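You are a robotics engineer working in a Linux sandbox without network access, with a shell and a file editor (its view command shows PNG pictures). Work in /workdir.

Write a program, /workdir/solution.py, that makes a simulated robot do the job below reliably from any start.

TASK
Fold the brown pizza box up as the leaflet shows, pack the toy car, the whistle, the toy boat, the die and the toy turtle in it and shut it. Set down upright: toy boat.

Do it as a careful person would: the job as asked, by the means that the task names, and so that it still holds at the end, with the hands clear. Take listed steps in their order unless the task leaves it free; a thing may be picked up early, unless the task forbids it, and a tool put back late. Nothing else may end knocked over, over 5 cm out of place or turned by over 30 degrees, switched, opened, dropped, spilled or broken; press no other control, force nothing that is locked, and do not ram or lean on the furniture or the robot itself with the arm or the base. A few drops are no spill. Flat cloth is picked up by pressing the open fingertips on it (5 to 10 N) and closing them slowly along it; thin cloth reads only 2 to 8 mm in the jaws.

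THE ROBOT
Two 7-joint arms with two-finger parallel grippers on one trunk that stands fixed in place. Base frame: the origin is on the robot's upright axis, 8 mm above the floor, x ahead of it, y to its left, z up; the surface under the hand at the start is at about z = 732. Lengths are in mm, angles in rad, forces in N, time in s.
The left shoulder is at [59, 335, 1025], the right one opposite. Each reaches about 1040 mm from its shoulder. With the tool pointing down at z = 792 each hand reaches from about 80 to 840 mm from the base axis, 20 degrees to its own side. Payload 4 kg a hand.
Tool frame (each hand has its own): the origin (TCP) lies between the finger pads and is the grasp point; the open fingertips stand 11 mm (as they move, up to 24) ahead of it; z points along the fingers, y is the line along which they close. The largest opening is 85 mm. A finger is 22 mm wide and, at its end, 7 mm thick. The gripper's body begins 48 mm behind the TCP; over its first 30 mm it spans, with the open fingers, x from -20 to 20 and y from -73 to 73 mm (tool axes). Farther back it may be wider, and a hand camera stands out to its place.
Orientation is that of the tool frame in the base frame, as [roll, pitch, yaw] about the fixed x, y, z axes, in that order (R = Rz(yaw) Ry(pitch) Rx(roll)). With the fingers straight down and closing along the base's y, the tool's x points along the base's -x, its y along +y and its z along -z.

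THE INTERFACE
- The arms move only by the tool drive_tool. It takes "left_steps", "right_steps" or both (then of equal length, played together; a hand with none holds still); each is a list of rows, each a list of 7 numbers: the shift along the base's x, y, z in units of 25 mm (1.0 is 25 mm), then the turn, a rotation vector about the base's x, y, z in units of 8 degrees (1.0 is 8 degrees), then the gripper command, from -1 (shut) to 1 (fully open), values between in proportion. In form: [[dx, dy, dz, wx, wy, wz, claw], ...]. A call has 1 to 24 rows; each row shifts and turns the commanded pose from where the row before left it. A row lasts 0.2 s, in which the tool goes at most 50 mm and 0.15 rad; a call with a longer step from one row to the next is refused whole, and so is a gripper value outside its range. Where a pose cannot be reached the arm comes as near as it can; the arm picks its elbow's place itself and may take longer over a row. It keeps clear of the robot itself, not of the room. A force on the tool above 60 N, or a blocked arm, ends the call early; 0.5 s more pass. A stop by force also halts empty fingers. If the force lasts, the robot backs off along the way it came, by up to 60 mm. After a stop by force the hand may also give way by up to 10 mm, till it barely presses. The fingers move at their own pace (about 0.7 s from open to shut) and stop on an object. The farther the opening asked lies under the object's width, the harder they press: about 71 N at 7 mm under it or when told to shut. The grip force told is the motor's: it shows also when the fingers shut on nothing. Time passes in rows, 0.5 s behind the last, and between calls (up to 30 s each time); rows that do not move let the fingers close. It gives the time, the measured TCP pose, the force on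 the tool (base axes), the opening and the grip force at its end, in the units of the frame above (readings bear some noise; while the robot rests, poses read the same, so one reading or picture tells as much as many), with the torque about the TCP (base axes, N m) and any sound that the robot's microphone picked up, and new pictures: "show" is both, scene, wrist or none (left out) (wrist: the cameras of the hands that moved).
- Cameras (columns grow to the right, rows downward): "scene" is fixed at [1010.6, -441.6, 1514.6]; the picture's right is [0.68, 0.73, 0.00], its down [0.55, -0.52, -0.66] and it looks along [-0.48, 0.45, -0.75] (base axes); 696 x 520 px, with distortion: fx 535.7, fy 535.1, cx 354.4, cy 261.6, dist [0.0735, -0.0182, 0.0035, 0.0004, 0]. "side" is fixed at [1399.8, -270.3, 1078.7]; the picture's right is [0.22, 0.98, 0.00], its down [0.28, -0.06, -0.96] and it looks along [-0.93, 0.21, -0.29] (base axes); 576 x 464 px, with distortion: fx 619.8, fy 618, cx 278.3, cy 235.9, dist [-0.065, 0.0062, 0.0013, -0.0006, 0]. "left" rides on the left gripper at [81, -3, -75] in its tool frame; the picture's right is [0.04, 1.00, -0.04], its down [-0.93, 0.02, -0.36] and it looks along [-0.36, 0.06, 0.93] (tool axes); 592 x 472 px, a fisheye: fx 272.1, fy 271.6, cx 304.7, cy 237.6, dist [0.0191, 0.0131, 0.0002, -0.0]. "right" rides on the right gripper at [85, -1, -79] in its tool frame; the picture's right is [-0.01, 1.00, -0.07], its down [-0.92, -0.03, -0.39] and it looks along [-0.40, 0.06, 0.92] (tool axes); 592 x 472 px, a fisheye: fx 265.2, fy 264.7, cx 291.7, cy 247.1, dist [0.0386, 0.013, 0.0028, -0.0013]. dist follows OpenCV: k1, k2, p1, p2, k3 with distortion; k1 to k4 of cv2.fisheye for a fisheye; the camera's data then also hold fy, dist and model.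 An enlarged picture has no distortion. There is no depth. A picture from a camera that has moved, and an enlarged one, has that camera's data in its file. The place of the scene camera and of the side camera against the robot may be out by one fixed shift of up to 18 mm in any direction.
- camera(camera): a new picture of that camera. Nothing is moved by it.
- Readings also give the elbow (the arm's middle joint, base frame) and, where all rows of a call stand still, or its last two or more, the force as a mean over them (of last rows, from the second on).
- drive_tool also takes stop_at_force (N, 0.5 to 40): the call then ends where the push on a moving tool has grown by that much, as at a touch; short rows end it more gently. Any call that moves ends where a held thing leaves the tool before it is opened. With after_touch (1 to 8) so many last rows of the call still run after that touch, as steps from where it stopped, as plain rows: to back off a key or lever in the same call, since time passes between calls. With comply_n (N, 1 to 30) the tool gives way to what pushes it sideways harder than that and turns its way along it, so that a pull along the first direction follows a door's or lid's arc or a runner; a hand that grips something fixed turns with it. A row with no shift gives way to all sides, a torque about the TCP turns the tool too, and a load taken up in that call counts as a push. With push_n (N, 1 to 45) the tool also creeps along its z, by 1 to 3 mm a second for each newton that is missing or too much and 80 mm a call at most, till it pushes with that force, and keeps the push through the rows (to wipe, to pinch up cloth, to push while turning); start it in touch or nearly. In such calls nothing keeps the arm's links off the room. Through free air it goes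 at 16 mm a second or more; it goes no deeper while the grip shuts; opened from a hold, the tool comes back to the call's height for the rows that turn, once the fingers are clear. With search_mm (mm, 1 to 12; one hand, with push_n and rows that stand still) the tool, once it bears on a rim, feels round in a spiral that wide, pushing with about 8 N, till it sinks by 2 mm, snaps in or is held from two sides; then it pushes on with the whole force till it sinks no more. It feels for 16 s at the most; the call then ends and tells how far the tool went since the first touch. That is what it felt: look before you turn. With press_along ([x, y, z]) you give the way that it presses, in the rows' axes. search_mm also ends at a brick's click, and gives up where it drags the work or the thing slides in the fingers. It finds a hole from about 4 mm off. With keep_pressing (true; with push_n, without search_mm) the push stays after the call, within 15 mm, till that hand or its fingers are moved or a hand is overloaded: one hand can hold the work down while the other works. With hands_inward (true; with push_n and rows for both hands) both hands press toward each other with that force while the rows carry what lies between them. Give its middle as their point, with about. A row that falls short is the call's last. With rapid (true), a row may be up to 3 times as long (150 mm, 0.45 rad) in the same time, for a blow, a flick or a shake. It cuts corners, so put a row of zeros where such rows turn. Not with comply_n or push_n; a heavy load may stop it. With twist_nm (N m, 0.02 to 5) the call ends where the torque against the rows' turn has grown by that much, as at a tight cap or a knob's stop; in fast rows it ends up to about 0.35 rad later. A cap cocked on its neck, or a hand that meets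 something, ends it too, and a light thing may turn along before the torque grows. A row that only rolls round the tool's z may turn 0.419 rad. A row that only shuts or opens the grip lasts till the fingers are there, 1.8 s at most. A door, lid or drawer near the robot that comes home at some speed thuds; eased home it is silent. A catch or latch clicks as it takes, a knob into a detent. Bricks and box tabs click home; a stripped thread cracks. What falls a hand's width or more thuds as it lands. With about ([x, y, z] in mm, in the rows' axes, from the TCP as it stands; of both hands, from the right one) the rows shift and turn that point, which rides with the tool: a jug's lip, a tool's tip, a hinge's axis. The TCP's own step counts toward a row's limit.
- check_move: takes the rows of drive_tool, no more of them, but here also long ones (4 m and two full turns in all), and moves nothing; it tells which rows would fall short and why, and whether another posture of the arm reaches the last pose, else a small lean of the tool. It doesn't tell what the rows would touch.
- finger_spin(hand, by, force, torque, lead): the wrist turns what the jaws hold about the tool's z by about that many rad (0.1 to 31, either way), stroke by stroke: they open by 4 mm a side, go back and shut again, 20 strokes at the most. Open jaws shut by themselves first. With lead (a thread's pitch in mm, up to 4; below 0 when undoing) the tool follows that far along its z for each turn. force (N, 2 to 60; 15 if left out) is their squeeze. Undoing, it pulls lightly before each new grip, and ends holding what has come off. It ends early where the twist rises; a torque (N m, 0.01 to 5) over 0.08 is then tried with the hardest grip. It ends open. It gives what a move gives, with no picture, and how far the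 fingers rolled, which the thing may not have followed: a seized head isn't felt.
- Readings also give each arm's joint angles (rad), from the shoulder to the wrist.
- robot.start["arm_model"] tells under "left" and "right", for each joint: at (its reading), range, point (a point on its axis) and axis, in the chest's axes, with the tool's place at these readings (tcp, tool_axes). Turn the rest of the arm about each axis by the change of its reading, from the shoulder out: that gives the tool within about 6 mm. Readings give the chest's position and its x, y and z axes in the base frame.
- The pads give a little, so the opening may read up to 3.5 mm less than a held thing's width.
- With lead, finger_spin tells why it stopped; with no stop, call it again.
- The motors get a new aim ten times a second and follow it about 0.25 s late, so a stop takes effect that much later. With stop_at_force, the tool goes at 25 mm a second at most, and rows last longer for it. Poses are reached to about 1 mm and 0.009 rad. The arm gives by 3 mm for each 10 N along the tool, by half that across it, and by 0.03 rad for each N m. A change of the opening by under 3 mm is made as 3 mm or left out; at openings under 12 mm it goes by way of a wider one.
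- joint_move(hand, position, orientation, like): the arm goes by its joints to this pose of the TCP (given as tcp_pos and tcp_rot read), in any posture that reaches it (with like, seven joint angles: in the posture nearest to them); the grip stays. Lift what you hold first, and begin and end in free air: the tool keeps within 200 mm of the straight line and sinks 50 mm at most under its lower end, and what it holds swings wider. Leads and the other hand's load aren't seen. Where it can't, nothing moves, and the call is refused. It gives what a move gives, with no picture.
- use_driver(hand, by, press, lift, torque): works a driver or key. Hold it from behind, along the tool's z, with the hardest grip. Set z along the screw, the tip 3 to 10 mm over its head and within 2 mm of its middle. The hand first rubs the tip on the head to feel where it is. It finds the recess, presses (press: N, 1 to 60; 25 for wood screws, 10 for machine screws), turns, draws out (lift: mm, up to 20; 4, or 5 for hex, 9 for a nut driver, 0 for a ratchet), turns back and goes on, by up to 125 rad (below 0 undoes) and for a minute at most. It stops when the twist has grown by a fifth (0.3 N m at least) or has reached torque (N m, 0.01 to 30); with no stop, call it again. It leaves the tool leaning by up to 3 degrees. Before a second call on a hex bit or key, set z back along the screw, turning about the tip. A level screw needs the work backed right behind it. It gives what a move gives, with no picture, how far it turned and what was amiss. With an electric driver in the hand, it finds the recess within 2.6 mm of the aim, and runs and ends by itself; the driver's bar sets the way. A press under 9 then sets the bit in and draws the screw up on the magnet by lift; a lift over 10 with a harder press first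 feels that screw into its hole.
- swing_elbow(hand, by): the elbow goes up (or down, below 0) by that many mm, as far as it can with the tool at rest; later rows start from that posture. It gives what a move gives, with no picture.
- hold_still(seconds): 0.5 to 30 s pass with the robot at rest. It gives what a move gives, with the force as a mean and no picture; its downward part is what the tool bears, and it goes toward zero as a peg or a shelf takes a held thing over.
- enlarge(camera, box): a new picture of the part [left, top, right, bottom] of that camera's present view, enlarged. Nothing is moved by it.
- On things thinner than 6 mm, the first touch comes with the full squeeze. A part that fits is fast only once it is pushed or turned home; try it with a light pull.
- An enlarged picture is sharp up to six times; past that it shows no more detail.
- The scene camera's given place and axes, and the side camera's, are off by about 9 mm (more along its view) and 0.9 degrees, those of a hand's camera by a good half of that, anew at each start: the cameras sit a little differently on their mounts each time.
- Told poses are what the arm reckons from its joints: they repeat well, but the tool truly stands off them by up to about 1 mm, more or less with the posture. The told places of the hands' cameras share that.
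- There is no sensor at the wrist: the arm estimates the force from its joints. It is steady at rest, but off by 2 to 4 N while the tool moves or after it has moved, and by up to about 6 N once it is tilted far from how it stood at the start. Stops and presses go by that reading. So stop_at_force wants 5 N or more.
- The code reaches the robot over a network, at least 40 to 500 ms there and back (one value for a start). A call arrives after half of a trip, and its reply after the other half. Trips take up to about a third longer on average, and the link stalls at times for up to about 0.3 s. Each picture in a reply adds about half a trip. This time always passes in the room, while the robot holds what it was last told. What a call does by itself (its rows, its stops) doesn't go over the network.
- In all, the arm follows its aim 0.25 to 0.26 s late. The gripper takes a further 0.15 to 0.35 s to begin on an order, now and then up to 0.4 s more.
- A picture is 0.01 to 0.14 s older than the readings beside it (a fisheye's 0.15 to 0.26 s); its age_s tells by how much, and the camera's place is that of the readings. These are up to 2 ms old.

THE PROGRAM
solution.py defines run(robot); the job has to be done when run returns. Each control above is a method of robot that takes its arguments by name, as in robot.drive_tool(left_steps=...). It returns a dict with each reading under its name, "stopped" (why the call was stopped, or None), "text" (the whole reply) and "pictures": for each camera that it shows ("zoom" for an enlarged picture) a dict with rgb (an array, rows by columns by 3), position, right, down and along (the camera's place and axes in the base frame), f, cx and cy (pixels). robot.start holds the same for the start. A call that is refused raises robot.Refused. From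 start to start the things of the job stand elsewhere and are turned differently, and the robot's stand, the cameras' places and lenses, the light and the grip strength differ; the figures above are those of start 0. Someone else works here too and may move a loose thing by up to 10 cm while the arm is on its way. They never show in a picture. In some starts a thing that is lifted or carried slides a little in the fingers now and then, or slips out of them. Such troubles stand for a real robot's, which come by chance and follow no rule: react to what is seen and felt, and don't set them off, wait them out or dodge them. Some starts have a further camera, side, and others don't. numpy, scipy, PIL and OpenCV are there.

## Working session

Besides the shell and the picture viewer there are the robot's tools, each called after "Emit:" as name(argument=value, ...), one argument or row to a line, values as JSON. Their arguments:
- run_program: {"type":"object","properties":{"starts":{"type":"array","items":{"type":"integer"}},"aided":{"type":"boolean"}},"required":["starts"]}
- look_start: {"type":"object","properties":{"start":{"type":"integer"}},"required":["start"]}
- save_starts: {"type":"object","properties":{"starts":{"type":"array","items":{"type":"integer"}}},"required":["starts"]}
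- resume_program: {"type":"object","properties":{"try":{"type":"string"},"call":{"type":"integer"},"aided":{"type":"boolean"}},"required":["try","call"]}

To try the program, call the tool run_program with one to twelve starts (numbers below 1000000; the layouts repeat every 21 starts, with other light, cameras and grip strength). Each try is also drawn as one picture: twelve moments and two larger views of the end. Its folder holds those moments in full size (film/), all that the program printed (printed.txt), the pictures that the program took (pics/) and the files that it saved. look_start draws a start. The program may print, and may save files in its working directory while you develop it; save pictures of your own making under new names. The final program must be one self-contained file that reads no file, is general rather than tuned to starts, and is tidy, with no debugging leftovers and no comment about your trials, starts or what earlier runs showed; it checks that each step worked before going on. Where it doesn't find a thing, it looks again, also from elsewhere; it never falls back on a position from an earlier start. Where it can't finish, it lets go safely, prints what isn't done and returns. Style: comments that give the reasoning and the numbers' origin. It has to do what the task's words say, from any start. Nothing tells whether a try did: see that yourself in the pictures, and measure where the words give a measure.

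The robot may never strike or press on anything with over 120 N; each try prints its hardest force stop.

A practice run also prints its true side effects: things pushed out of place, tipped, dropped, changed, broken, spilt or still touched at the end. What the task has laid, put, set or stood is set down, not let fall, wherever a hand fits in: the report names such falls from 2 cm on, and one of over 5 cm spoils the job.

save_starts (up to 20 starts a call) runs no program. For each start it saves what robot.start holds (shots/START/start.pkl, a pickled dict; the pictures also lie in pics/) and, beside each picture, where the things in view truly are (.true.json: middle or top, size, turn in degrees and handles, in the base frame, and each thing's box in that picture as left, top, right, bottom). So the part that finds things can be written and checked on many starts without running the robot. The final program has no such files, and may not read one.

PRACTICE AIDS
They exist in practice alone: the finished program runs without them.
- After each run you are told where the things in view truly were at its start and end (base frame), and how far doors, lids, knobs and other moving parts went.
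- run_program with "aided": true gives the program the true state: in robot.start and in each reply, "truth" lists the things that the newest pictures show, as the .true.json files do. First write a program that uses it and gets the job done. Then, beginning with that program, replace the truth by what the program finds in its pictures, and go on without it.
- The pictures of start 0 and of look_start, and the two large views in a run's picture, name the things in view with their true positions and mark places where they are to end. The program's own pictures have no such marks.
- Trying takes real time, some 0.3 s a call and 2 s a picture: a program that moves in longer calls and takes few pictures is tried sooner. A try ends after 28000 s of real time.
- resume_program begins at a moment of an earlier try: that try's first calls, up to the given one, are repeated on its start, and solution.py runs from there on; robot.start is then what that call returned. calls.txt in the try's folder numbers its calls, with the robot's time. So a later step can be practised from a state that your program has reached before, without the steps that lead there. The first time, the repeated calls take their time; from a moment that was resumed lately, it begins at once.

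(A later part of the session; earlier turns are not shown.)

Emit:
run_program(
  starts=[1039,1028,1021,1036,1032,1016],
  aided=true,
)

```text
start 1039: the program ran to its end; ended at 991 s after 621 calls; force stops 0; side effects: none; picture: runs/041_start1039/film.png
truly, at the start (base frame, mm): brown pizza box middle [637.0, -211.0, 736.0], turned 103.0 degrees; toy car middle [413.0, -14.0, 746.0], turned -70.0 degrees; brown pizza box inside top [635.0, -212.0, 738.0], turned 103.0 degrees; whistle middle [531.0, -14.0, 744.0], turned -16.0 degrees; toy boat middle [631.0, -26.0, 749.0], turned -1.0 degrees; die middle [758.0, -35.0, 747.0], turned 21.0 degrees; toy turtle middle [905.0, -86.0, 745.0], turned -125.0 degrees; brown pizza box left back ear middle [561.0, -334.0, 736.0], turned to 0.0 degrees (shut 90.0, open 0.0); brown pizza box left lid wing middle [461.0, -348.0, 736.0], turned to 0.0 degrees (shut 90.0, open 0.0); brown pizza box left side middle [660.0, -311.0, 736.0], turned to 0.0 degrees (shut 90.0, open 0.0); box leaflet middle [660.0, 106.0, 868.0], turned -4.0 degrees; brown pizza box back wall middle [537.0, -235.0, 736.0], turned to -0.0 degrees (shut 90.0, open 0.0); brown pizza box lid middle [443.0, -257.0, 736.0], turned to 0.0 degrees (shut 90.0, open 0.0); brown pizza box lid flap middle [353.0, -278.0, 736.0], turned to 0.0 degrees (shut 90.0, open 0.0); brown pizza box left front ear middle [761.0, -287.0, 736.0], turned to -0.0 degrees (shut 90.0, open 0.0); brown pizza box right lid wing middle [419.0, -167.0, 736.0], turned to 0.0 degrees (shut 90.0, open 0.0)
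truly, at the end (base frame, mm): brown pizza box middle [562.0, -226.0, 736.0], turned 90.0 degrees; toy car middle [522.0, -264.0, 749.0], turned 0.0 degrees; brown pizza box inside top [560.0, -226.0, 738.0], turned 90.0 degrees; whistle middle [596.0, -266.0, 747.0], turned -1.0 degrees; toy boat middle [518.0, -185.0, 752.0], turned 0.0 degrees; die middle [558.0, -227.0, 750.0], turned 90.0 degrees; toy turtle middle [593.0, -197.0, 748.0], turned -160.0 degrees; box leaflet middle [660.0, 106.0, 868.0], turned -4.0 degrees; brown pizza box left lid wing middle [558.0, -303.0, 760.0], turned to 88.0 degrees (shut 90.0, open 0.0); brown pizza box left side middle [562.0, -308.0, 757.0], turned to 89.3 degrees (shut 90.0, open 0.0); brown pizza box left back ear middle [484.0, -285.0, 757.0], turned to 89.5 degrees (shut 90.0, open 0.0); folded orange t-shirt middle [537.0, 355.0, 766.0], turned 87.0 degrees; brown pizza box back wall middle [479.0, -226.0, 757.0], turned to 87.0 degrees (shut 90.0, open 0.0); brown pizza box lid middle [555.0, -226.0, 776.0], turned to 94.2 degrees (shut 90.0, open 0.0); folded orange t-shirt middle [527.0, 351.0, 745.0], turned 85.0 degrees; brown pizza box left front ear middle [641.0, -281.0, 757.0], turned to 89.5 degrees (shut 90.0, open 0.0)
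truly, parts that move: brown pizza box left back ear turns from 90 (shut) to 0 (open) degrees: 0 at the start, -22.7 to 157.8 on the way, 89.5 at the end; brown pizza box left lid wing turns from 90 (shut) to 0 (open) degrees: 0 at the start, -0.4 to 149.2 on the way, 88 at the end; brown pizza box left side turns from 90 (shut) to 0 (open) degrees: 0 at the start, 0 to 144 on the way, 89.3 at the end; brown pizza box back wall turns from 90 (shut) to 0 (open) degrees: -0 at the start, -0.5 to 90.6 on the way, 87 at the end; brown pizza box lid turns from 90 (shut) to 0 (open) degrees: 0 at the start, -1 to 94.2 on the way, 94.2 at the end; brown pizza box lid flap turns from 90 (shut) to 0 (open) degrees: 0 at the start, -1 to 124.8 on the way, 85.3 at the end; brown pizza box left front ear turns from 90 (shut) to 0 (open) degrees: -0 at the start, -22.7 to 150.8 on the way, 89.5 at the end; brown pizza box right lid wing turns from 90 (shut) to 0 (open) degrees: 0 at the start, 0 to 159.8 on the way, 93.9 at the end

start 1028: the program ran to its end; ended at 1131 s after 546 calls; force stops 0; side effects: none; picture: runs/041_start1028/film.png
truly, at the start (base frame, mm): brown pizza box middle [644.0, -97.0, 733.0], turned 112.0 degrees; toy car middle [439.0, 25.0, 742.0], turned 47.0 degrees; brown pizza box inside top [642.0, -98.0, 734.0], turned 112.0 degrees; whistle middle [336.0, -20.0, 740.0], turned -28.0 degrees; toy boat middle [567.0, 58.0, 744.0], turned -3.0 degrees; die middle [711.0, 93.0, 744.0], turned 120.0 degrees; toy turtle middle [874.0, 83.0, 741.0], turned 54.0 degrees; brown pizza box lid middle [459.0, -171.0, 733.0], turned to 0.0 degrees (shut 90.0, open 0.0); brown pizza box left lid wing middle [491.0, -258.0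, 733.0], turned to 0.0 degrees (shut 90.0, open 0.0); brown pizza box back wall middle [549.0, -135.0, 733.0], turned to -0.0 degrees (shut 90.0, open 0.0); brown pizza box left back ear middle [588.0, -229.0, 733.0], turned to 0.0 degrees (shut 90.0, open 0.0); box leaflet middle [588.0, 221.0, 864.0], turned 4.0 degrees; brown pizza box lid flap middle [373.0, -206.0, 733.0], turned to 0.0 degrees (shut 90.0, open 0.0); brown pizza box right lid wing middle [422.0, -87.0, 733.0], turned to 0.0 degrees (shut 90.0, open 0.0); brown pizza box right back ear middle [512.0, -40.0, 733.0], turned to 0.0 degrees (shut 90.0, open 0.0); brown pizza box left side middle [682.0, -192.0, 733.0], turned to 0.0 degrees (shut 90.0, open 0.0)
truly, at the end (base frame, mm): brown pizza box middle [618.0, -139.0, 733.0], turned 94.0 degrees; toy car middle [573.0, -102.0, 745.0], turned 4.0 degrees; brown pizza box inside top [616.0, -139.0, 734.0], turned 94.0 degrees; whistle middle [647.0, -95.0, 743.0], turned 3.0 degrees; toy boat middle [575.0, -182.0, 747.0], turned 2.0 degrees; die middle [609.0, -137.0, 747.0], turned 93.0 degrees; toy turtle middle [651.0, -160.0, 744.0], turned 24.0 degrees; brown pizza box left lid wing middle [546.0, -221.0, 840.0], turned to 88.1 degrees (shut 90.0, open 0.0); box leaflet middle [588.0, 221.0, 864.0], turned 4.0 degrees; brown pizza box lid flap middle [555.0, -143.0, 917.0], turned to 73.5 degrees (shut 90.0, open 0.0); brown pizza box lid middle [525.0, -145.0, 840.0], turned to 48.6 degrees (shut 90.0, open 0.0); brown pizza box left back ear middle [543.0, -203.0, 754.0], turned to 88.3 degrees (shut 90.0, open 0.0); folded orange t-shirt middle [419.0, 443.0, 762.0], turned 96.0 degrees; brown pizza box left side middle [623.0,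 -221.0, 753.0], turned to 88.6 degrees (shut 90.0, open 0.0); folded orange t-shirt middle [410.0, 438.0, 741.0], turned 93.0 degrees; brown pizza box right lid wing middle [535.0, -67.0, 840.0], turned to 88.0 degrees (shut 90.0, open 0.0)
truly, parts that move: brown pizza box lid turns from 90 (shut) to 0 (open) degrees: 0 at the start, -0.9 to 82.3 on the way, 48.6 at the end; brown pizza box left lid wing turns from 90 (shut) to 0 (open) degrees: 0 at the start, 0 to 149.6 on the way, 88.1 at the end; brown pizza box back wall turns from 90 (shut) to 0 (open) degrees: -0 at the start, -0.3 to 90.5 on the way, 51.9 at the end; brown pizza box left back ear turns from 90 (shut) to 0 (open) degrees: 0 at the start, -13 to 156.6 on the way, 88.3 at the end; brown pizza box lid flap turns from 90 (shut) to 0 (open) degrees: 0 at the start, -1.6 to 124 on the way, 73.5 at the end; brown pizza box right lid wing turns from 90 (shut) to 0 (open) degrees: 0 at the start, 0 to 149.9 on the way, 88 at the end; brown pizza box right back ear turns from 90 (shut) to 0 (open) degrees: 0 at the start, -4.3 to 156 on the way, 89.2 at the end; brown pizza box left side turns from 90 (shut) to 0 (open) degrees: 0 at the start, 0 to 140.5 on the way, 88.6 at the end
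Stopped, as the right hand has no clear way. Not done: shutting the lid

start 1021: the program ran to its end; ended at 1201 s after 599 calls; force stops 0; side effects: none; picture: runs/041_start1021/film.png
truly, at the start (base frame, mm): brown pizza box middle [568.0, -135.0, 740.0], turned -62.0 degrees; toy car middle [459.0, 4.0, 750.0], turned -21.0 degrees; brown pizza box inside top [569.0, -134.0, 742.0], turned -62.0 degrees; whistle middle [337.0, -33.0, 748.0], turned -134.0 degrees; toy boat middle [854.0, 75.0, 753.0], turned 43.0 degrees; die middle [668.0, 110.0, 752.0], turned -169.0 degrees; toy turtle middle [886.0, 31.0, 748.0], turned -19.0 degrees; box leaflet middle [592.0, 229.0, 871.0], turned 7.0 degrees; brown pizza box front wall middle [478.0, -183.0, 740.0], turned to -0.0 degrees (shut 90.0, open 0.0); brown pizza box wall top middle [456.0, -194.0, 740.0], turned to 0.0 degrees (shut 90.0, open 0.0); brown pizza box inner wall middle [436.0, -205.0, 740.0], turned to 0.0 degrees (shut 90.0, open 0.0); brown pizza box right front ear middle [524.0, -274.0, 740.0], turned to -0.0 degrees (shut 90.0, open 0.0); brown pizza box right side middle [616.0, -225.0, 740.0], turned to 0.0 degrees (shut 90.0, open 0.0); brown pizza box left front ear middle [428.0, -94.0, 740.0], turned to -0.0 degrees (shut 90.0, open 0.0); brown pizza box left side middle [519.0, -45.0, 740.0], turned to 0.0 degrees (shut 90.0, open 0.0); folded orange t-shirt middle [425.0, 450.0, 770.0], turned 98.0 degrees
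truly, at the end (base frame, mm): brown pizza box middle [614.0, -153.0, 740.0], turned 88.0 degrees; toy car middle [570.0, -112.0, 753.0], turned -2.0 degrees; brown pizza box inside top [612.0, -153.0, 742.0], turned 88.0 degrees; whistle middle [570.0, -190.0, 751.0], turned 160.0 degrees; toy boat middle [652.0, -135.0, 756.0], turned 90.0 degrees; die middle [565.0, -149.0, 755.0], turned 178.0 degrees; toy turtle middle [643.0, -195.0, 751.0], turned 0.0 degrees; box leaflet middle [592.0, 229.0, 871.0], turned 7.0 degrees; brown pizza box left back ear middle [533.0, -208.0, 761.0], turned to 89.3 degrees (shut 90.0, open 0.0); brown pizza box left side middle [611.0, -234.0, 761.0], turned to 89.7 degrees (shut 90.0, open 0.0); brown pizza box left lid wing middle [606.0, -228.0, 764.0], turned to 96.0 degrees (shut 90.0, open 0.0); folded orange t-shirt middle [425.0, 450.0, 770.0], turned 98.0 degrees; folded orange t-shirt middle [416.0, 444.0, 749.0], turned 95.0 degrees; brown pizza box back wall middle [531.0, -150.0, 761.0], turned to 87.1 degrees (shut 90.0, open 0.0); brown pizza box lid middle [607.0, -153.0, 779.0], turned to 94.5 degrees (shut 90.0, open 0.0); brown pizza box left front ear middle [690.0, -212.0, 761.0], turned to 89.5 degrees (shut 90.0, open 0.0)
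truly, parts that move: brown pizza box front wall turns from 90 (shut) to 0 (open) degrees: -0 at the start, -0 to 90.6 on the way, 89.4 at the end; brown pizza box wall top turns from 90 (shut) to 0 (open) degrees: 0 at the start, 0 to 91.7 on the way, 78.5 at the end; brown pizza box inner wall turns from 90 (shut) to 0 (open) degrees: 0 at the start, 0 to 108.8 on the way, 100.3 at the end; brown pizza box right front ear turns from 90 (shut) to 0 (open) degrees: -0 at the start, -22.4 to 150.6 on the way, 89.5 at the end; brown pizza box right side turns from 90 (shut) to 0 (open) degrees: 0 at the start, 0 to 143.9 on the way, 88.7 at the end; brown pizza box left front ear turns from 90 (shut) to 0 (open) degrees: -0 at the start, -12.3 to 152.9 on the way, 89.5 at the end; brown pizza box left side turns from 90 (shut) to 0 (open) degrees: 0 at the start, 0 to 140.2 on the way, 89.7 at the end; brown pizza box back wall turns from 90 (shut) to 0 (open) degrees: -0 at the start, -0 to 90.4 on the way, 87.1 at the end
Stopped, as it did not come out right. Not done: shutting the lid

start 1036: the program ran to its end; ended at 1153 s after 673 calls; force stops 0; side effects: none; picture: runs/041_start1036/film.png
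truly, at the start (base frame, mm): brown pizza box middle [536.0, -118.0, 735.0], turned 89.0 degrees; toy car middle [539.0, 28.0, 744.0], turned -7.0 degrees; brown pizza box inside top [534.0, -118.0, 736.0], turned 89.0 degrees; whistle middle [324.0, 18.0, 742.0], turned -63.0 degrees; toy boat middle [410.0, 49.0, 746.0], turned 158.0 degrees; die middle [618.0, 20.0, 745.0], turned -96.0 degrees; toy turtle middle [841.0, -7.0, 742.0], turned -39.0 degrees; box leaflet middle [617.0, 192.0, 866.0], turned -3.0 degrees; brown pizza box left side middle [534.0, -220.0, 735.0], turned to 0.0 degrees (shut 90.0, open 0.0); brown pizza box left front ear middle [638.0, -222.0, 735.0], turned to -0.0 degrees (shut 90.0, open 0.0); brown pizza box left back ear middle [433.0, -218.0, 735.0], turned to 0.0 degrees (shut 90.0, open 0.0); brown pizza box front wall middle [638.0, -120.0, 735.0], turned to -0.0 degrees (shut 90.0, open 0.0); brown pizza box wall top middle [662.0, -120.0, 735.0], turned to 0.0 degrees (shut 90.0, open 0.0); brown pizza box back wall middle [434.0, -116.0, 735.0], turned to -0.0 degrees (shut 90.0, open 0.0); brown pizza box inner wall middle [686.0, -120.0, 735.0], turned to 0.0 degrees (shut 90.0, open 0.0); brown pizza box left lid wing middle [333.0, -207.0, 735.0], turned to 0.0 degrees (shut 90.0, open 0.0)
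truly, at the end (base frame, mm): brown pizza box middle [722.0, -143.0, 735.0], turned 80.0 degrees; toy car middle [677.0, -100.0, 747.0], turned -9.0 degrees; brown pizza box inside top [720.0, -143.0, 736.0], turned 80.0 degrees; whistle middle [756.0, -111.0, 745.0], turned -10.0 degrees; toy boat middle [669.0, -180.0, 749.0], turned 170.0 degrees; die middle [707.0, -142.0, 748.0], turned -99.0 degrees; toy turtle middle [753.0, -174.0, 745.0], turned -99.0 degrees; box leaflet middle [617.0, 192.0, 866.0], turned -3.0 degrees; brown pizza box left lid wing middle [617.0, -203.0, 844.0], turned to 88.7 degrees (shut 90.0, open 0.0); folded orange t-shirt middle [490.0, 439.0, 764.0], turned 88.0 degrees; brown pizza box lid flap middle [632.0, -127.0, 922.0], turned to 71.6 degrees (shut 90.0, open 0.0); folded orange t-shirt middle [480.0, 435.0, 743.0], turned 86.0 degrees; brown pizza box lid middle [616.0, -124.0, 841.0], turned to 44.1 degrees (shut 90.0, open 0.0); brown pizza box left back ear middle [634.0, -187.0, 756.0], turned to 88.2 degrees (shut 90.0, open 0.0); brown pizza box right lid wing middle [645.0, -51.0, 844.0], turned to 89.5 degrees (shut 90.0, open 0.0); brown pizza box left side middle [707.0, -224.0, 755.0], turned to 88.6 degrees (shut 90.0, open 0.0)
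truly, parts that move: brown pizza box left side turns from 90 (shut) to 0 (open) degrees: 0 at the start, 0 to 142.9 on the way, 88.6 at the end; brown pizza box left front ear turns from 90 (shut) to 0 (open) degrees: -0 at the start, -19.5 to 153.3 on the way, 89.5 at the end; brown pizza box left back ear turns from 90 (shut) to 0 (open) degrees: 0 at the start, -19.5 to 157.7 on the way, 88.2 at the end; brown pizza box front wall turns from 90 (shut) to 0 (open) degrees: -0 at the start, -0 to 90.6 on the way, 89.4 at the end; brown pizza box wall top turns from 90 (shut) to 0 (open) degrees: 0 at the start, 0 to 86.4 on the way, 80.1 at the end; brown pizza box back wall turns from 90 (shut) to 0 (open) degrees: -0 at the start, -1.6 to 90.6 on the way, 51.2 at the end; brown pizza box inner wall turns from 90 (shut) to 0 (open) degrees: 0 at the start, 0 to 109.7 on the way, 98.8 at the end; brown pizza box left lid wing turns from 90 (shut) to 0 (open) degrees: 0 at the start, 0 to 159 on the way, 88.7 at the end
Stopped, as it did not come out right. Not done: shutting the lid

start 1032: the program ran to its end; ended at 1176 s after 703 calls; force stops 0; side effects: none; picture: runs/041_start1032/film.png
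truly, at the start (base frame, mm): brown pizza box middle [528.0, -80.0, 750.0], turned -105.0 degrees; toy car middle [490.0, 95.0, 760.0], turned -154.0 degrees; brown pizza box inside top [530.0, -80.0, 752.0], turned -105.0 degrees; whistle middle [646.0, 83.0, 758.0], turned 57.0 degrees; toy boat middle [911.0, -16.0, 764.0], turned 14.0 degrees; die middle [598.0, 99.0, 760.0], turned 92.0 degrees; toy turtle middle [738.0, 46.0, 758.0], turned 178.0 degrees; box leaflet middle [691.0, 227.0, 881.0], turned -6.0 degrees; folded orange t-shirt middle [563.0, 477.0, 780.0], turned 86.0 degrees; folded orange t-shirt middle [553.0, 474.0, 759.0], turned 83.0 degrees; brown pizza box right front ear middle [402.0, -152.0, 750.0], turned to -0.0 degrees (shut 90.0, open 0.0); brown pizza box right side middle [502.0, -179.0, 750.0], turned to 0.0 degrees (shut 90.0, open 0.0); brown pizza box front wall middle [429.0, -54.0, 750.0], turned to -0.0 degrees (shut 90.0, open 0.0); brown pizza box wall top middle [406.0, -48.0, 750.0], turned to 0.0 degrees (shut 90.0, open 0.0); brown pizza box inner wall middle [383.0, -42.0, 750.0], turned to 0.0 degrees (shut 90.0, open 0.0); brown pizza box left front ear middle [453.0, 45.0, 750.0], turned to -0.0 degrees (shut 90.0, open 0.0)
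truly, at the end (base frame, mm): brown pizza box middle [639.0, -82.0, 750.0], turned 96.0 degrees; toy car middle [580.0, -57.0, 763.0], turned 97.0 degrees; brown pizza box inside top [637.0, -82.0, 752.0], turned 96.0 degrees; whistle middle [663.0, -37.0, 761.0], turned 4.0 degrees; toy boat middle [597.0, -124.0, 767.0], turned -87.0 degrees; die middle [632.0, -81.0, 763.0], turned 95.0 degrees; toy turtle middle [673.0, -121.0, 761.0], turned -173.0 degrees; brown pizza box left lid wing middle [568.0, -165.0, 858.0], turned to 95.2 degrees (shut 90.0, open 0.0); brown pizza box lid flap middle [574.0, -88.0, 935.0], turned to 74.3 degrees (shut 90.0, open 0.0); brown pizza box lid middle [545.0, -91.0, 858.0], turned to 47.7 degrees (shut 90.0, open 0.0); brown pizza box left back ear middle [567.0, -147.0, 771.0], turned to 90.1 degrees (shut 90.0, open 0.0); box leaflet middle [691.0, 227.0, 881.0], turned -6.0 degrees; folded orange t-shirt middle [563.0, 477.0, 780.0], turned 86.0 degrees; brown pizza box left side middle [647.0, -163.0, 771.0], turned to 89.7 degrees (shut 90.0, open 0.0); brown pizza box right lid wing middle [554.0, -14.0, 858.0], turned to 94.4 degrees (shut 90.0, open 0.0); folded orange t-shirt middle [553.0, 474.0, 759.0], turned 83.0 degrees
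truly, parts that move: brown pizza box right front ear turns from 90 (shut) to 0 (open) degrees: -0 at the start, -27.9 to 151.9 on the way, 89.5 at the end; brown pizza box right side turns from 90 (shut) to 0 (open) degrees: 0 at the start, 0 to 146.2 on the way, 88.9 at the end; brown pizza box front wall turns from 90 (shut) to 0 (open) degrees: -0 at the start, -0 to 90.7 on the way, 89.3 at the end; brown pizza box wall top turns from 90 (shut) to 0 (open) degrees: 0 at the start, 0 to 90.5 on the way, 83.7 at the end; brown pizza box inner wall turns from 90 (shut) to 0 (open) degrees: 0 at the start, 0 to 108.4 on the way, 95.3 at the end; brown pizza box left front ear turns from 90 (shut) to 0 (open) degrees: -0 at the start, -18.4 to 152.6 on the way, 89.5 at the end; brown pizza box right back ear turns from 90 (shut) to 0 (open) degrees: 0 at the start, -27.9 to 156.8 on the way, 89.8 at the end; brown pizza box back wall turns from 90 (shut) to 0 (open) degrees: -0 at the start, -1.4 to 90.6 on the way, 87.3 at the end
Stopped, as the box is not to be seen. Not done: shutting the lid

start 1016: the program ran to its end; ended at 889 s after 511 calls; force stops 0; side effects: none; picture: runs/041_start1016/film.png
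truly, at the start (base frame, mm): brown pizza box middle [544.0, -66.0, 742.0], turned 106.0 degrees; toy car middle [341.0, 80.0, 752.0], turned -85.0 degrees; brown pizza box inside top [543.0, -67.0, 744.0], turned 106.0 degrees; whistle middle [834.0, -15.0, 750.0], turned 14.0 degrees; toy boat middle [738.0, 101.0, 754.0], turned -169.0 degrees; die middle [765.0, -60.0, 752.0], turned 90.0 degrees; toy turtle middle [505.0, 74.0, 751.0], turned -162.0 degrees; box leaflet middle [646.0, 258.0, 873.0], turned 5.0 degrees; brown pizza box left back ear middle [476.0, -193.0, 742.0], turned to 0.0 degrees (shut 90.0, open 0.0); brown pizza box left side middle [573.0, -164.0, 742.0], turned to 0.0 degrees (shut 90.0, open 0.0); brown pizza box left lid wing middle [377.0, -212.0, 742.0], turned to 0.0 degrees (shut 90.0, open 0.0); brown pizza box back wall middle [446.0, -95.0, 742.0], turned to -0.0 degrees (shut 90.0, open 0.0); brown pizza box lid middle [353.0, -123.0, 742.0], turned to -0.0 degrees (shut 90.0, open 0.0); folded orange t-shirt middle [459.0, 472.0, 772.0], turned 96.0 degrees; brown pizza box right side middle [516.0, 32.0, 742.0], turned to 0.0 degrees (shut 90.0, open 0.0); folded orange t-shirt middle [450.0, 467.0, 751.0], turned 94.0 degrees
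truly, at the end (base frame, mm): brown pizza box middle [586.0, -76.0, 742.0], turned 91.0 degrees; toy car middle [617.0, -35.0, 755.0], turned 0.0 degrees; brown pizza box inside top [584.0, -76.0, 744.0], turned 91.0 degrees; whistle middle [615.0, -109.0, 753.0], turned 0.0 degrees; toy boat middle [542.0, -34.0, 757.0], turned -178.0 degrees; die middle [528.0, -75.0, 755.0], turned 91.0 degrees; toy turtle middle [539.0, -123.0, 754.0], turned -177.0 degrees; box leaflet middle [646.0, 258.0, 873.0], turned 5.0 degrees; folded orange t-shirt middle [459.0, 472.0, 772.0], turned 96.0 degrees; brown pizza box left back ear middle [508.0, -135.0, 763.0], turned to 89.4 degrees (shut 90.0, open 0.0); brown pizza box left side middle [587.0, -157.0, 763.0], turned to 89.4 degrees (shut 90.0, open 0.0); brown pizza box left lid wing middle [582.0, -152.0, 765.0], turned to 92.9 degrees (shut 90.0, open 0.0); folded orange t-shirt middle [450.0, 467.0, 751.0], turned 94.0 degrees; brown pizza box back wall middle [503.0, -77.0, 763.0], turned to 87.1 degrees (shut 90.0, open 0.0); brown pizza box lid middle [579.0, -76.0, 781.0], turned to 94.7 degrees (shut 90.0, open 0.0); brown pizza box left front ear middle [665.0, -131.0, 763.0], turned to 89.5 degrees (shut 90.0, open 0.0)
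truly, parts that move: brown pizza box left back ear turns from 90 (shut) to 0 (open) degrees: 0 at the start, -25.8 to 156.8 on the way, 89.4 at the end; brown pizza box left side turns from 90 (shut) to 0 (open) degrees: 0 at the start, 0 to 145.2 on the way, 89.4 at the end; brown pizza box left lid wing turns from 90 (shut) to 0 (open) degrees: 0 at the start, -0.2 to 158.5 on the way, 92.9 at the end; brown pizza box back wall turns from 90 (shut) to 0 (open) degrees: -0 at the start, -1.6 to 90.6 on the way, 87.1 at the end; brown pizza box lid turns from 90 (shut) to 0 (open) degrees: -0 at the start, -3.2 to 94.7 on the way, 94.7 at the end; brown pizza box right side turns from 90 (shut) to 0 (open) degrees: 0 at the start, 0 to 140.9 on the way, 89.8 at the end; brown pizza box left front ear turns from 90 (shut) to 0 (open) degrees: -0 at the start, -25.8 to 153.5 on the way, 89.5 at the end; brown pizza box lid flap turns from 90 (shut) to 0 (open) degrees: -0 at the start, -0.7 to 124.3 on the way, 84.9 at the end
```

```bash
cd /workdir; python3 dev/summ.py 041
```

```text
== 041_start1016
TOYS 55 rtle[509. 70.] 288 err[4. -4.] -90 t0  s0.92 MISSING ['toy car']
LOOK 152 248s cpu2 [545.1 -65.6 740.3] 97.1 ag[56.] err[-1.9 2.4] 0.1 fe-=82/86
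TOYS 205 car[337. 83.] 272 err[-4. 3.] -3 t0  s0.84
TOYS 301 car[339. 81.] 108 err[-2. 1.] 13 t0  s0.83
LOOK 505 876s cpu8 [584. -76.8 740.3] 91.1 ag[44.] err[-2. -0.8] 0.1 ba=44/87 li=112/95
RETRY tuck_lid () it did not come out right
  least ag 43.0 toy 0.76 s-=84/86 s+=84/84 be+=90/90 fe+=90/89 be-=90/89 fe-=82/86 s-=86/86 s+=90/90 fr=90/86 fr=92/89 fl=70/71 w+=58/57 w+=96/95 w-=56/58 w-=94/93 li=112/95 li=92/95
== 041_start1021
TOYS 28 boat[855. 71.] 40 err[1. -4.] -3 t0  s0.86
TOYS 56 car[463. -2.] 0 err[4. -6.] 21 t0 boat[856. 71.] 44 err[2. -4.] 1 t0  s0.87 MISSING ['whistle']
TOYS 193 boat[855. 71.] 44 err[1. -4.] 1 t0  s0.86
TOYS 360 boat[856. 71.] 40 err[2. -4.] -3 t0  s0.90
LOOK 504 922s cpu4 [583.6 -150. 738.4] 90.3 ag[58.] err[0.6 0. ] 0.3 ba=44/87 li=118/94
RETRY tuck_lid () it did not come out right
LOOK 510 932s cpu8 [583.5 -149.8 738.4] 90.1 ag[42. 58.] err[0.5 0.2] 0.1 ba=44/87 li=118/94
LOOK 528 989s cpu5 [585.9 -151.9 738.4] 90.1 ag[56.] err[-0.1 -1.9] 0.1 ba=44/87 li=120/94
RETRY tuck_lid () it did not come out right
LOOK 534 998s cpu8 [596.1 -152.2 738.4] 88.9 ag[44.] err[10.1 -2.2] -1.1 ba=44/87 li=118/94
LOOK 551 1053s cpu8 [605.9 -152.4 738.4] 88.6 ag[40.] err[7.9 -1.4] -0.4 ba=44/87 li=118/94
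RETRY tuck_lid () it did not come out right
LOOK 557 1066s cpu8 [599.3 -152.5 738.4] 88.6 ag[46. 42.] err[1.3 -1.5] -0.4 ba=44/87 li=120/94
LOOK 574 1120s cpu7 [602. -152.9 738.4] 88.3 ag[44.] err[1. -0.9] -0.7 ba=44/87 li=120/94
RETRY tuck_lid () it did not come out right
LOOK 580 1132s cpu8 [612.1 -153.3 738.4] 88.1 ag[43.] err[11.1 -1.3] -0.9 ba=44/87 li=118/94
LOOK 597 1189s cpu8 [614.5 -155.7 738.4] 88.2 ag[44.] err[0.5 -2.7] 0.2 ba=44/87 li=114/94
RETRY tuck_lid () it did not come out right
  least ag 40.0 toy 0.74 s+=84/86 s-=82/83 be-=88/89 fe-=88/86 be+=88/91 fe+=84/82 s+=84/86 s-=92/90 fr=90/85 fr=92/89 fl=66/71 w+=60/58 w+=94/95 w-=56/58 w-=94/96 li=118/94 li=118/94 li=120/94 li=118/94 li=118/94 li=120/94 li=120/94 li=118/94 li=114/94
== 041_start1028
TOYS 55  s0.83 MISSING ['toy car', 'whistle', 'toy boat']
RETRY pinch_wing ('right',) it did not come out right
TOYS 349 stle[340. -21.] 332 err[4. -1.] 0 t0  s0.83
LOOK 520 1057s cpu8 [616.3 -139.2 731.7] 93.9 ag[21. 36.] err[-1.7 -0.2] -0.1 ba=44/52 li=108/49
RETRY tuck_lid () it did not come out right
LOOK 526 1071s cpu8 [619.1 -138. 731.7] 94.1 ag[39.] err[1.1 1. ] 0.1 ba=44 li=108/49
 plan FAILED tuck_lid<shut right the right hand has no clear way
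RETRY tuck_lid () the right hand has no clear way tuck_lid:1977
LOOK 532 1087s cpu8 [619. -138.6 731.7] 93.7 ag[40.] err[1. 0.4] -0.3 ba=44 li=108/49
 plan FAILED tuck_lid<shut right the right hand has no clear way
RETRY tuck_lid () the right hand has no clear way tuck_lid:1977
LOOK 538 1102s cpu8 [619. -138.8 731.7] 94.0 ag[40.] err[1. 0.2] 0.0 ba=44 li=108/49
 plan FAILED tuck_lid<shut right the right hand has no clear way
RETRY tuck_lid () the right hand has no clear way tuck_lid:1977
LOOK 544 1117s cpu8 [618.9 -137.6 731.7] 93.7 ag[40.] err[0.9 1.4] -0.3 ba=44 li=108/49
 plan FAILED tuck_lid<shut right the right hand has no clear way
RETRY tuck_lid () the right hand has no clear way tuck_lid:1977
  least ag 36.0 toy 0.73 s-=84/83 s+=82/81 be+=88/90 fe+=86/84 be-=86/90 fe-=88/84 s-=82/84 s+=92/90 fr=92/84 fr=90/89 fl=66/71 w+=56/58 w+=88/88 w-=58/58 w-=84/88 w-=88/88 li=108/49 li=108/49 li=108/49 li=108/49 li=108/49
== 041_start1032
TOYS 55 die[594. 102.] 112 err[-4. 3.] 20 t0  s0.83 MISSING ['toy car']
TOYS 290  s0.53
 ! heard: thud | stopped in row 6 (right hand): the held thing left the tool; the commanded pose is now the measured one
 plan FAILED carry<pack_toy right the right hand was stopped: stopped in row 6 (right hand): the held thing left the tool; the commanded pose is now the measured one
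RETRY pack_toy ('toy car',) the right hand was stopped: stopped in row 6 (right hand): the held thing left the tool; the commanded pose is now the measured one pack_toy:1880 > approach:1128 
RETRY tuck_lid () it did not come out right
LOOK 535 906s cpu4 [638.1 -80.6 748.6] 95.6 ag[33.] err[-0.9 1.4] -0.4 ba=44 FAILED
RETRY pinch_wing ('left',) the box is not to be seen pinch_wing:1748 > bring_back:1669 > turn_round:1656 > approach:1129 > g:2111 > look:1044
LOOK 550 930s cpu4 [638.1 -80.6 748.6] 95.5 ag[31.] err[-0.9 1.4] -0.5 ba=44 FAILED
RETRY pinch_wing ('right',) the box is not to be seen pinch_wing:1748 > bring_back:1669 > turn_round:1656 > approach:1129 > g:2111 > look:1044
LOOK 565 952s cpu4 [638.2 -80.4 748.6] 96.0 ag[30.] err[-0.8 1.6] 0.0 ba=44 FAILED
RETRY tuck_lid () the box is not to be seen tuck_lid:1943 > bring_back:1669 > turn_round:1656 > approach:1129 > g:2111 > look:1044
LOOK 580 977s cpu4 [638.2 -80.5 748.6] 95.7 ag[30.] err[-0.8 1.5] -0.3 ba=44 FAILED
RETRY pinch_wing ('left',) the box is not to be seen pinch_wing:1748 > bring_back:1669 > turn_round:1656 > approach:1129 > g:2111 > look:1044
LOOK 595 1000s cpu4 [638.1 -80.6 748.6] 95.6 ag[33.] err[-0.9 1.4] -0.4 ba=44 FAILED
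RETRY pinch_wing ('right',) the box is not to be seen pinch_wing:1748 > bring_back:1669 > turn_round:1656 > approach:1129 > g:2111 > look:1044
LOOK 610 1022s cpu4 [638.2 -80.4 748.6] 96.0 ag[30.] err[-0.8 1.6] -0.0 ba=44 FAILED
RETRY tuck_lid () the box is not to be seen tuck_lid:1943 > bring_back:1669 > turn_round:1656 > approach:1129 > g:2111 > look:1044
LOOK 625 1047s cpu4 [638.2 -80.5 748.6] 95.7 ag[32.] err[-0.8 1.5] -0.3 ba=44 FAILED
RETRY pinch_wing ('left',) the box is not to be seen pinch_wing:1748 > bring_back:1669 > turn_round:1656 > approach:1129 > g:2111 > look:1044
LOOK 640 1070s cpu4 [638.2 -80.6 748.6] 95.6 ag[29.] err[-0.8 1.4] -0.4 ba=44 FAILED
RETRY pinch_wing ('right',) the box is not to be seen pinch_wing:1748 > bring_back:1669 > turn_round:1656 > approach:1129 > g:2111 > look:1044
LOOK 655 1093s cpu4 [638.2 -80.4 748.6] 96.0 ag[33.] err[-0.8 1.6] -0.0 ba=44 FAILED
RETRY tuck_lid () the box is not to be seen tuck_lid:1943 > bring_back:1669 > turn_round:1656 > approach:1129 > g:2111 > look:1044
LOOK 670 1118s cpu4 [638.1 -80.5 748.6] 95.7 ag[32.] err[-0.9 1.5] -0.3 ba=44 FAILED
RETRY pinch_wing ('left',) the box is not to be seen pinch_wing:1748 > bring_back:1669 > turn_round:1656 > approach:1129 > g:2111 > look:1044
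LOOK 685 1141s cpu4 [638.1 -80.6 748.6] 95.6 ag[30.] err[-0.9 1.4] -0.4 ba=44 FAILED
RETRY pinch_wing ('right',) the box is not to be seen pinch_wing:1748 > bring_back:1669 > turn_round:1656 > approach:1129 > g:2111 > look:1044
LOOK 700 1165s cpu4 [638.1 -80.6 748.6] 95.5 ag[32.] err[-0.9 1.4] -0.5 ba=44 FAILED
RETRY tuck_lid () the box is not to be seen tuck_lid:1943 > bring_back:1669 > turn_round:1656 > approach:1129 > g:2111 > look:1044
  least ag 29.0 toy 0.53 s+=86/87 s-=84/84 be-=90/91 fe-=86/85 be+=90/90 fe+=86/85 s+=86/87 s-=88/90 fr=94/86 fr=92/89 fl=68/71 w+=58/58 w+=94/94 w-=58/58 w-=94/95 li=58/48 li=58/48 w+=94/94 w-=94/95 li=58/48 w+=94/94 w-=94/95 li=58/48 w+=94/94 w-=94/95 li=58/48 w+=94/94 w-=94/95
== 041_start1036
TOYS 55 car[536. 30.] 336 err[-3. 2.] -17 t0 stle[329. 31.] 356 err[5. 12.] 58 t0  s0.83 MISSING ['toy boat']
LOOK 234 378s cpu4 [582. -143.5 733. ] 90.9 ag[49.] err[5. -0.5] 0.9 ba=37 fl=64/71
 ! stopped in row 2 (left hand): the held thing left the tool; the commanded pose is now the measured one
 ! stopped in row 14 (right hand): the held thing left the tool; the commanded pose is now the measured one
TOYS 310 car[535. 26.] 0 err[-4. -2.] 7 t0  s0.81
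 ! stopped in row 7 (right hand): the held thing left the tool; the commanded pose is now the measured one
RETRY tuck_lid () it did not come out right
LOOK 538 862s cpu4 [646.8 -152.9 733. ] 96.7 ag[28.] err[-1.2 -0.9] -0.3 ba=44 FAILED
RETRY pinch_wing ('left',) the box is not to be seen pinch_wing:1748 > bring_back:1669 > turn_round:1656 > approach:1129 > g:2111 > look:1044
LOOK 553 884s cpu4 [646.5 -153. 733. ] 96.7 ag[26.] err[-1.5 -1. ] -0.3 ba=46 FAILED
RETRY pinch_wing ('right',) the box is not to be seen pinch_wing:1748 > bring_back:1669 > turn_round:1656 > approach:1129 > g:2111 > look:1044
LOOK 568 905s cpu4 [646.6 -153. 733. ] 97.1 ag[28.] err[-1.4 -1. ] 0.1 ba=46 FAILED
RETRY pinch_wing ('right',) the box is not to be seen pinch_wing:1748 > bring_back:1669 > turn_round:1656 > approach:1129 > g:2111 > look:1044
LOOK 583 927s cpu4 [646.5 -153.1 733. ] 96.9 ag[26.] err[-1.5 -1.1] -0.1 ba=46 FAILED
RETRY pinch_wing ('right',) the box is not to be seen pinch_wing:1748 > bring_back:1669 > turn_round:1656 > approach:1129 > g:2111 > look:1044
LOOK 598 947s cpu4 [646.3 -153.1 733. ] 96.7 ag[24.] err[-1.7 -1.1] -0.3 ba=46 FAILED
RETRY tuck_lid () the box is not to be seen tuck_lid:1943 > bring_back:1669 > turn_round:1656 > approach:1129 > g:2111 > look:1044
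LOOK 605 958s cpu8 [645.9 -153. 733. ] 96.8 ag[38.] err[-2.1 -1. ] -0.2 ba=44 li=112/46
RETRY tuck_lid () it did not come out right
LOOK 631 1027s cpu8 [671.1 -141.4 733. ] 79.4 ag[41.] err[-1.9 -0.4] -0.6 ba=44 li=116/47
RETRY tuck_lid () it did not come out right
LOOK 671 1143s cpu8 [719.7 -144.5 733. ] 79.9 ag[19. 41.] err[-2.3 -1.5] -0.1 ba=44 li=120/44
RETRY tuck_lid () it did not come out right
  least ag 24.0 toy 0.77 s-=84/85 s+=82/82 be+=84/89 fe+=86/83 be-=90/90 fe-=84/85 s-=84/85 s+=94/90 fr=92/87 fr=90/89 fl=64/71 w+=60/58 w+=88/90 w-=58/58 w-=90/90 li=118/46 li=52/46 w+=96/90 w-=86/89 w-=86/89 w-=86/89 li=112/46 li=120/47 li=116/47 li=120/44 li=120/44 li=120/44
== 041_start1039
TOYS 30 car[417. -13.] 284 err[4. 1.] -6 t0 die[764. -34.] 116 err[6. 1.] 5 t0 rtle[909. -85.] 232 err[4. 1.] -3 t0  s0.84
TOYS 58 car[418. -18.] 92 err[5. -4.] -18 t0 boat[633. -30.] 352 err[2. -4.] -7 t0 die[764. -34.] 116 err[6. 1.] 5 t0  s0.82 MISSING ['die']
LOOK 237 393s cpu5 [565.3 -224.9 734.4] 89.9 ag[51.] err[3.3 0.1] -0.1 ba=34 fl=72/71
TOYS 309 car[420. -12.] 108 err[7. 2.] -2 t0  s0.82
 plan FAILED carry<pack_toy right the right hand has no clear way
RETRY pack_toy ('toy car',) it did not come out right
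RETRY pack_toy ('whistle',) the right hand did not get hold of the whistle pack_toy:1872 > take_toy:1864 > pinch:1174
RETRY pack_toy ('whistle',) the right hand did not get hold of the whistle pack_toy:1872 > take_toy:1864 > pinch:1174
LOOK 615 979s cpu8 [567.5 -228. 734.4] 88.0 ag[40.] err[5.5 -2. ] -2.0 ba=44/87 li=118/94
RETRY tuck_lid () it did not come out right
  least ag 40.0 toy 0.81 s-=84/85 s+=86/86 be+=86/89 fe+=84/82 be-=88/90 fe-=86/84 s-=84/86 s+=90/90 fr=90/86 fr=92/89 fl=72/71 w+=58/58 w+=96/94 w-=58/58 w-=88/88 li=118/94 li=90/94
```

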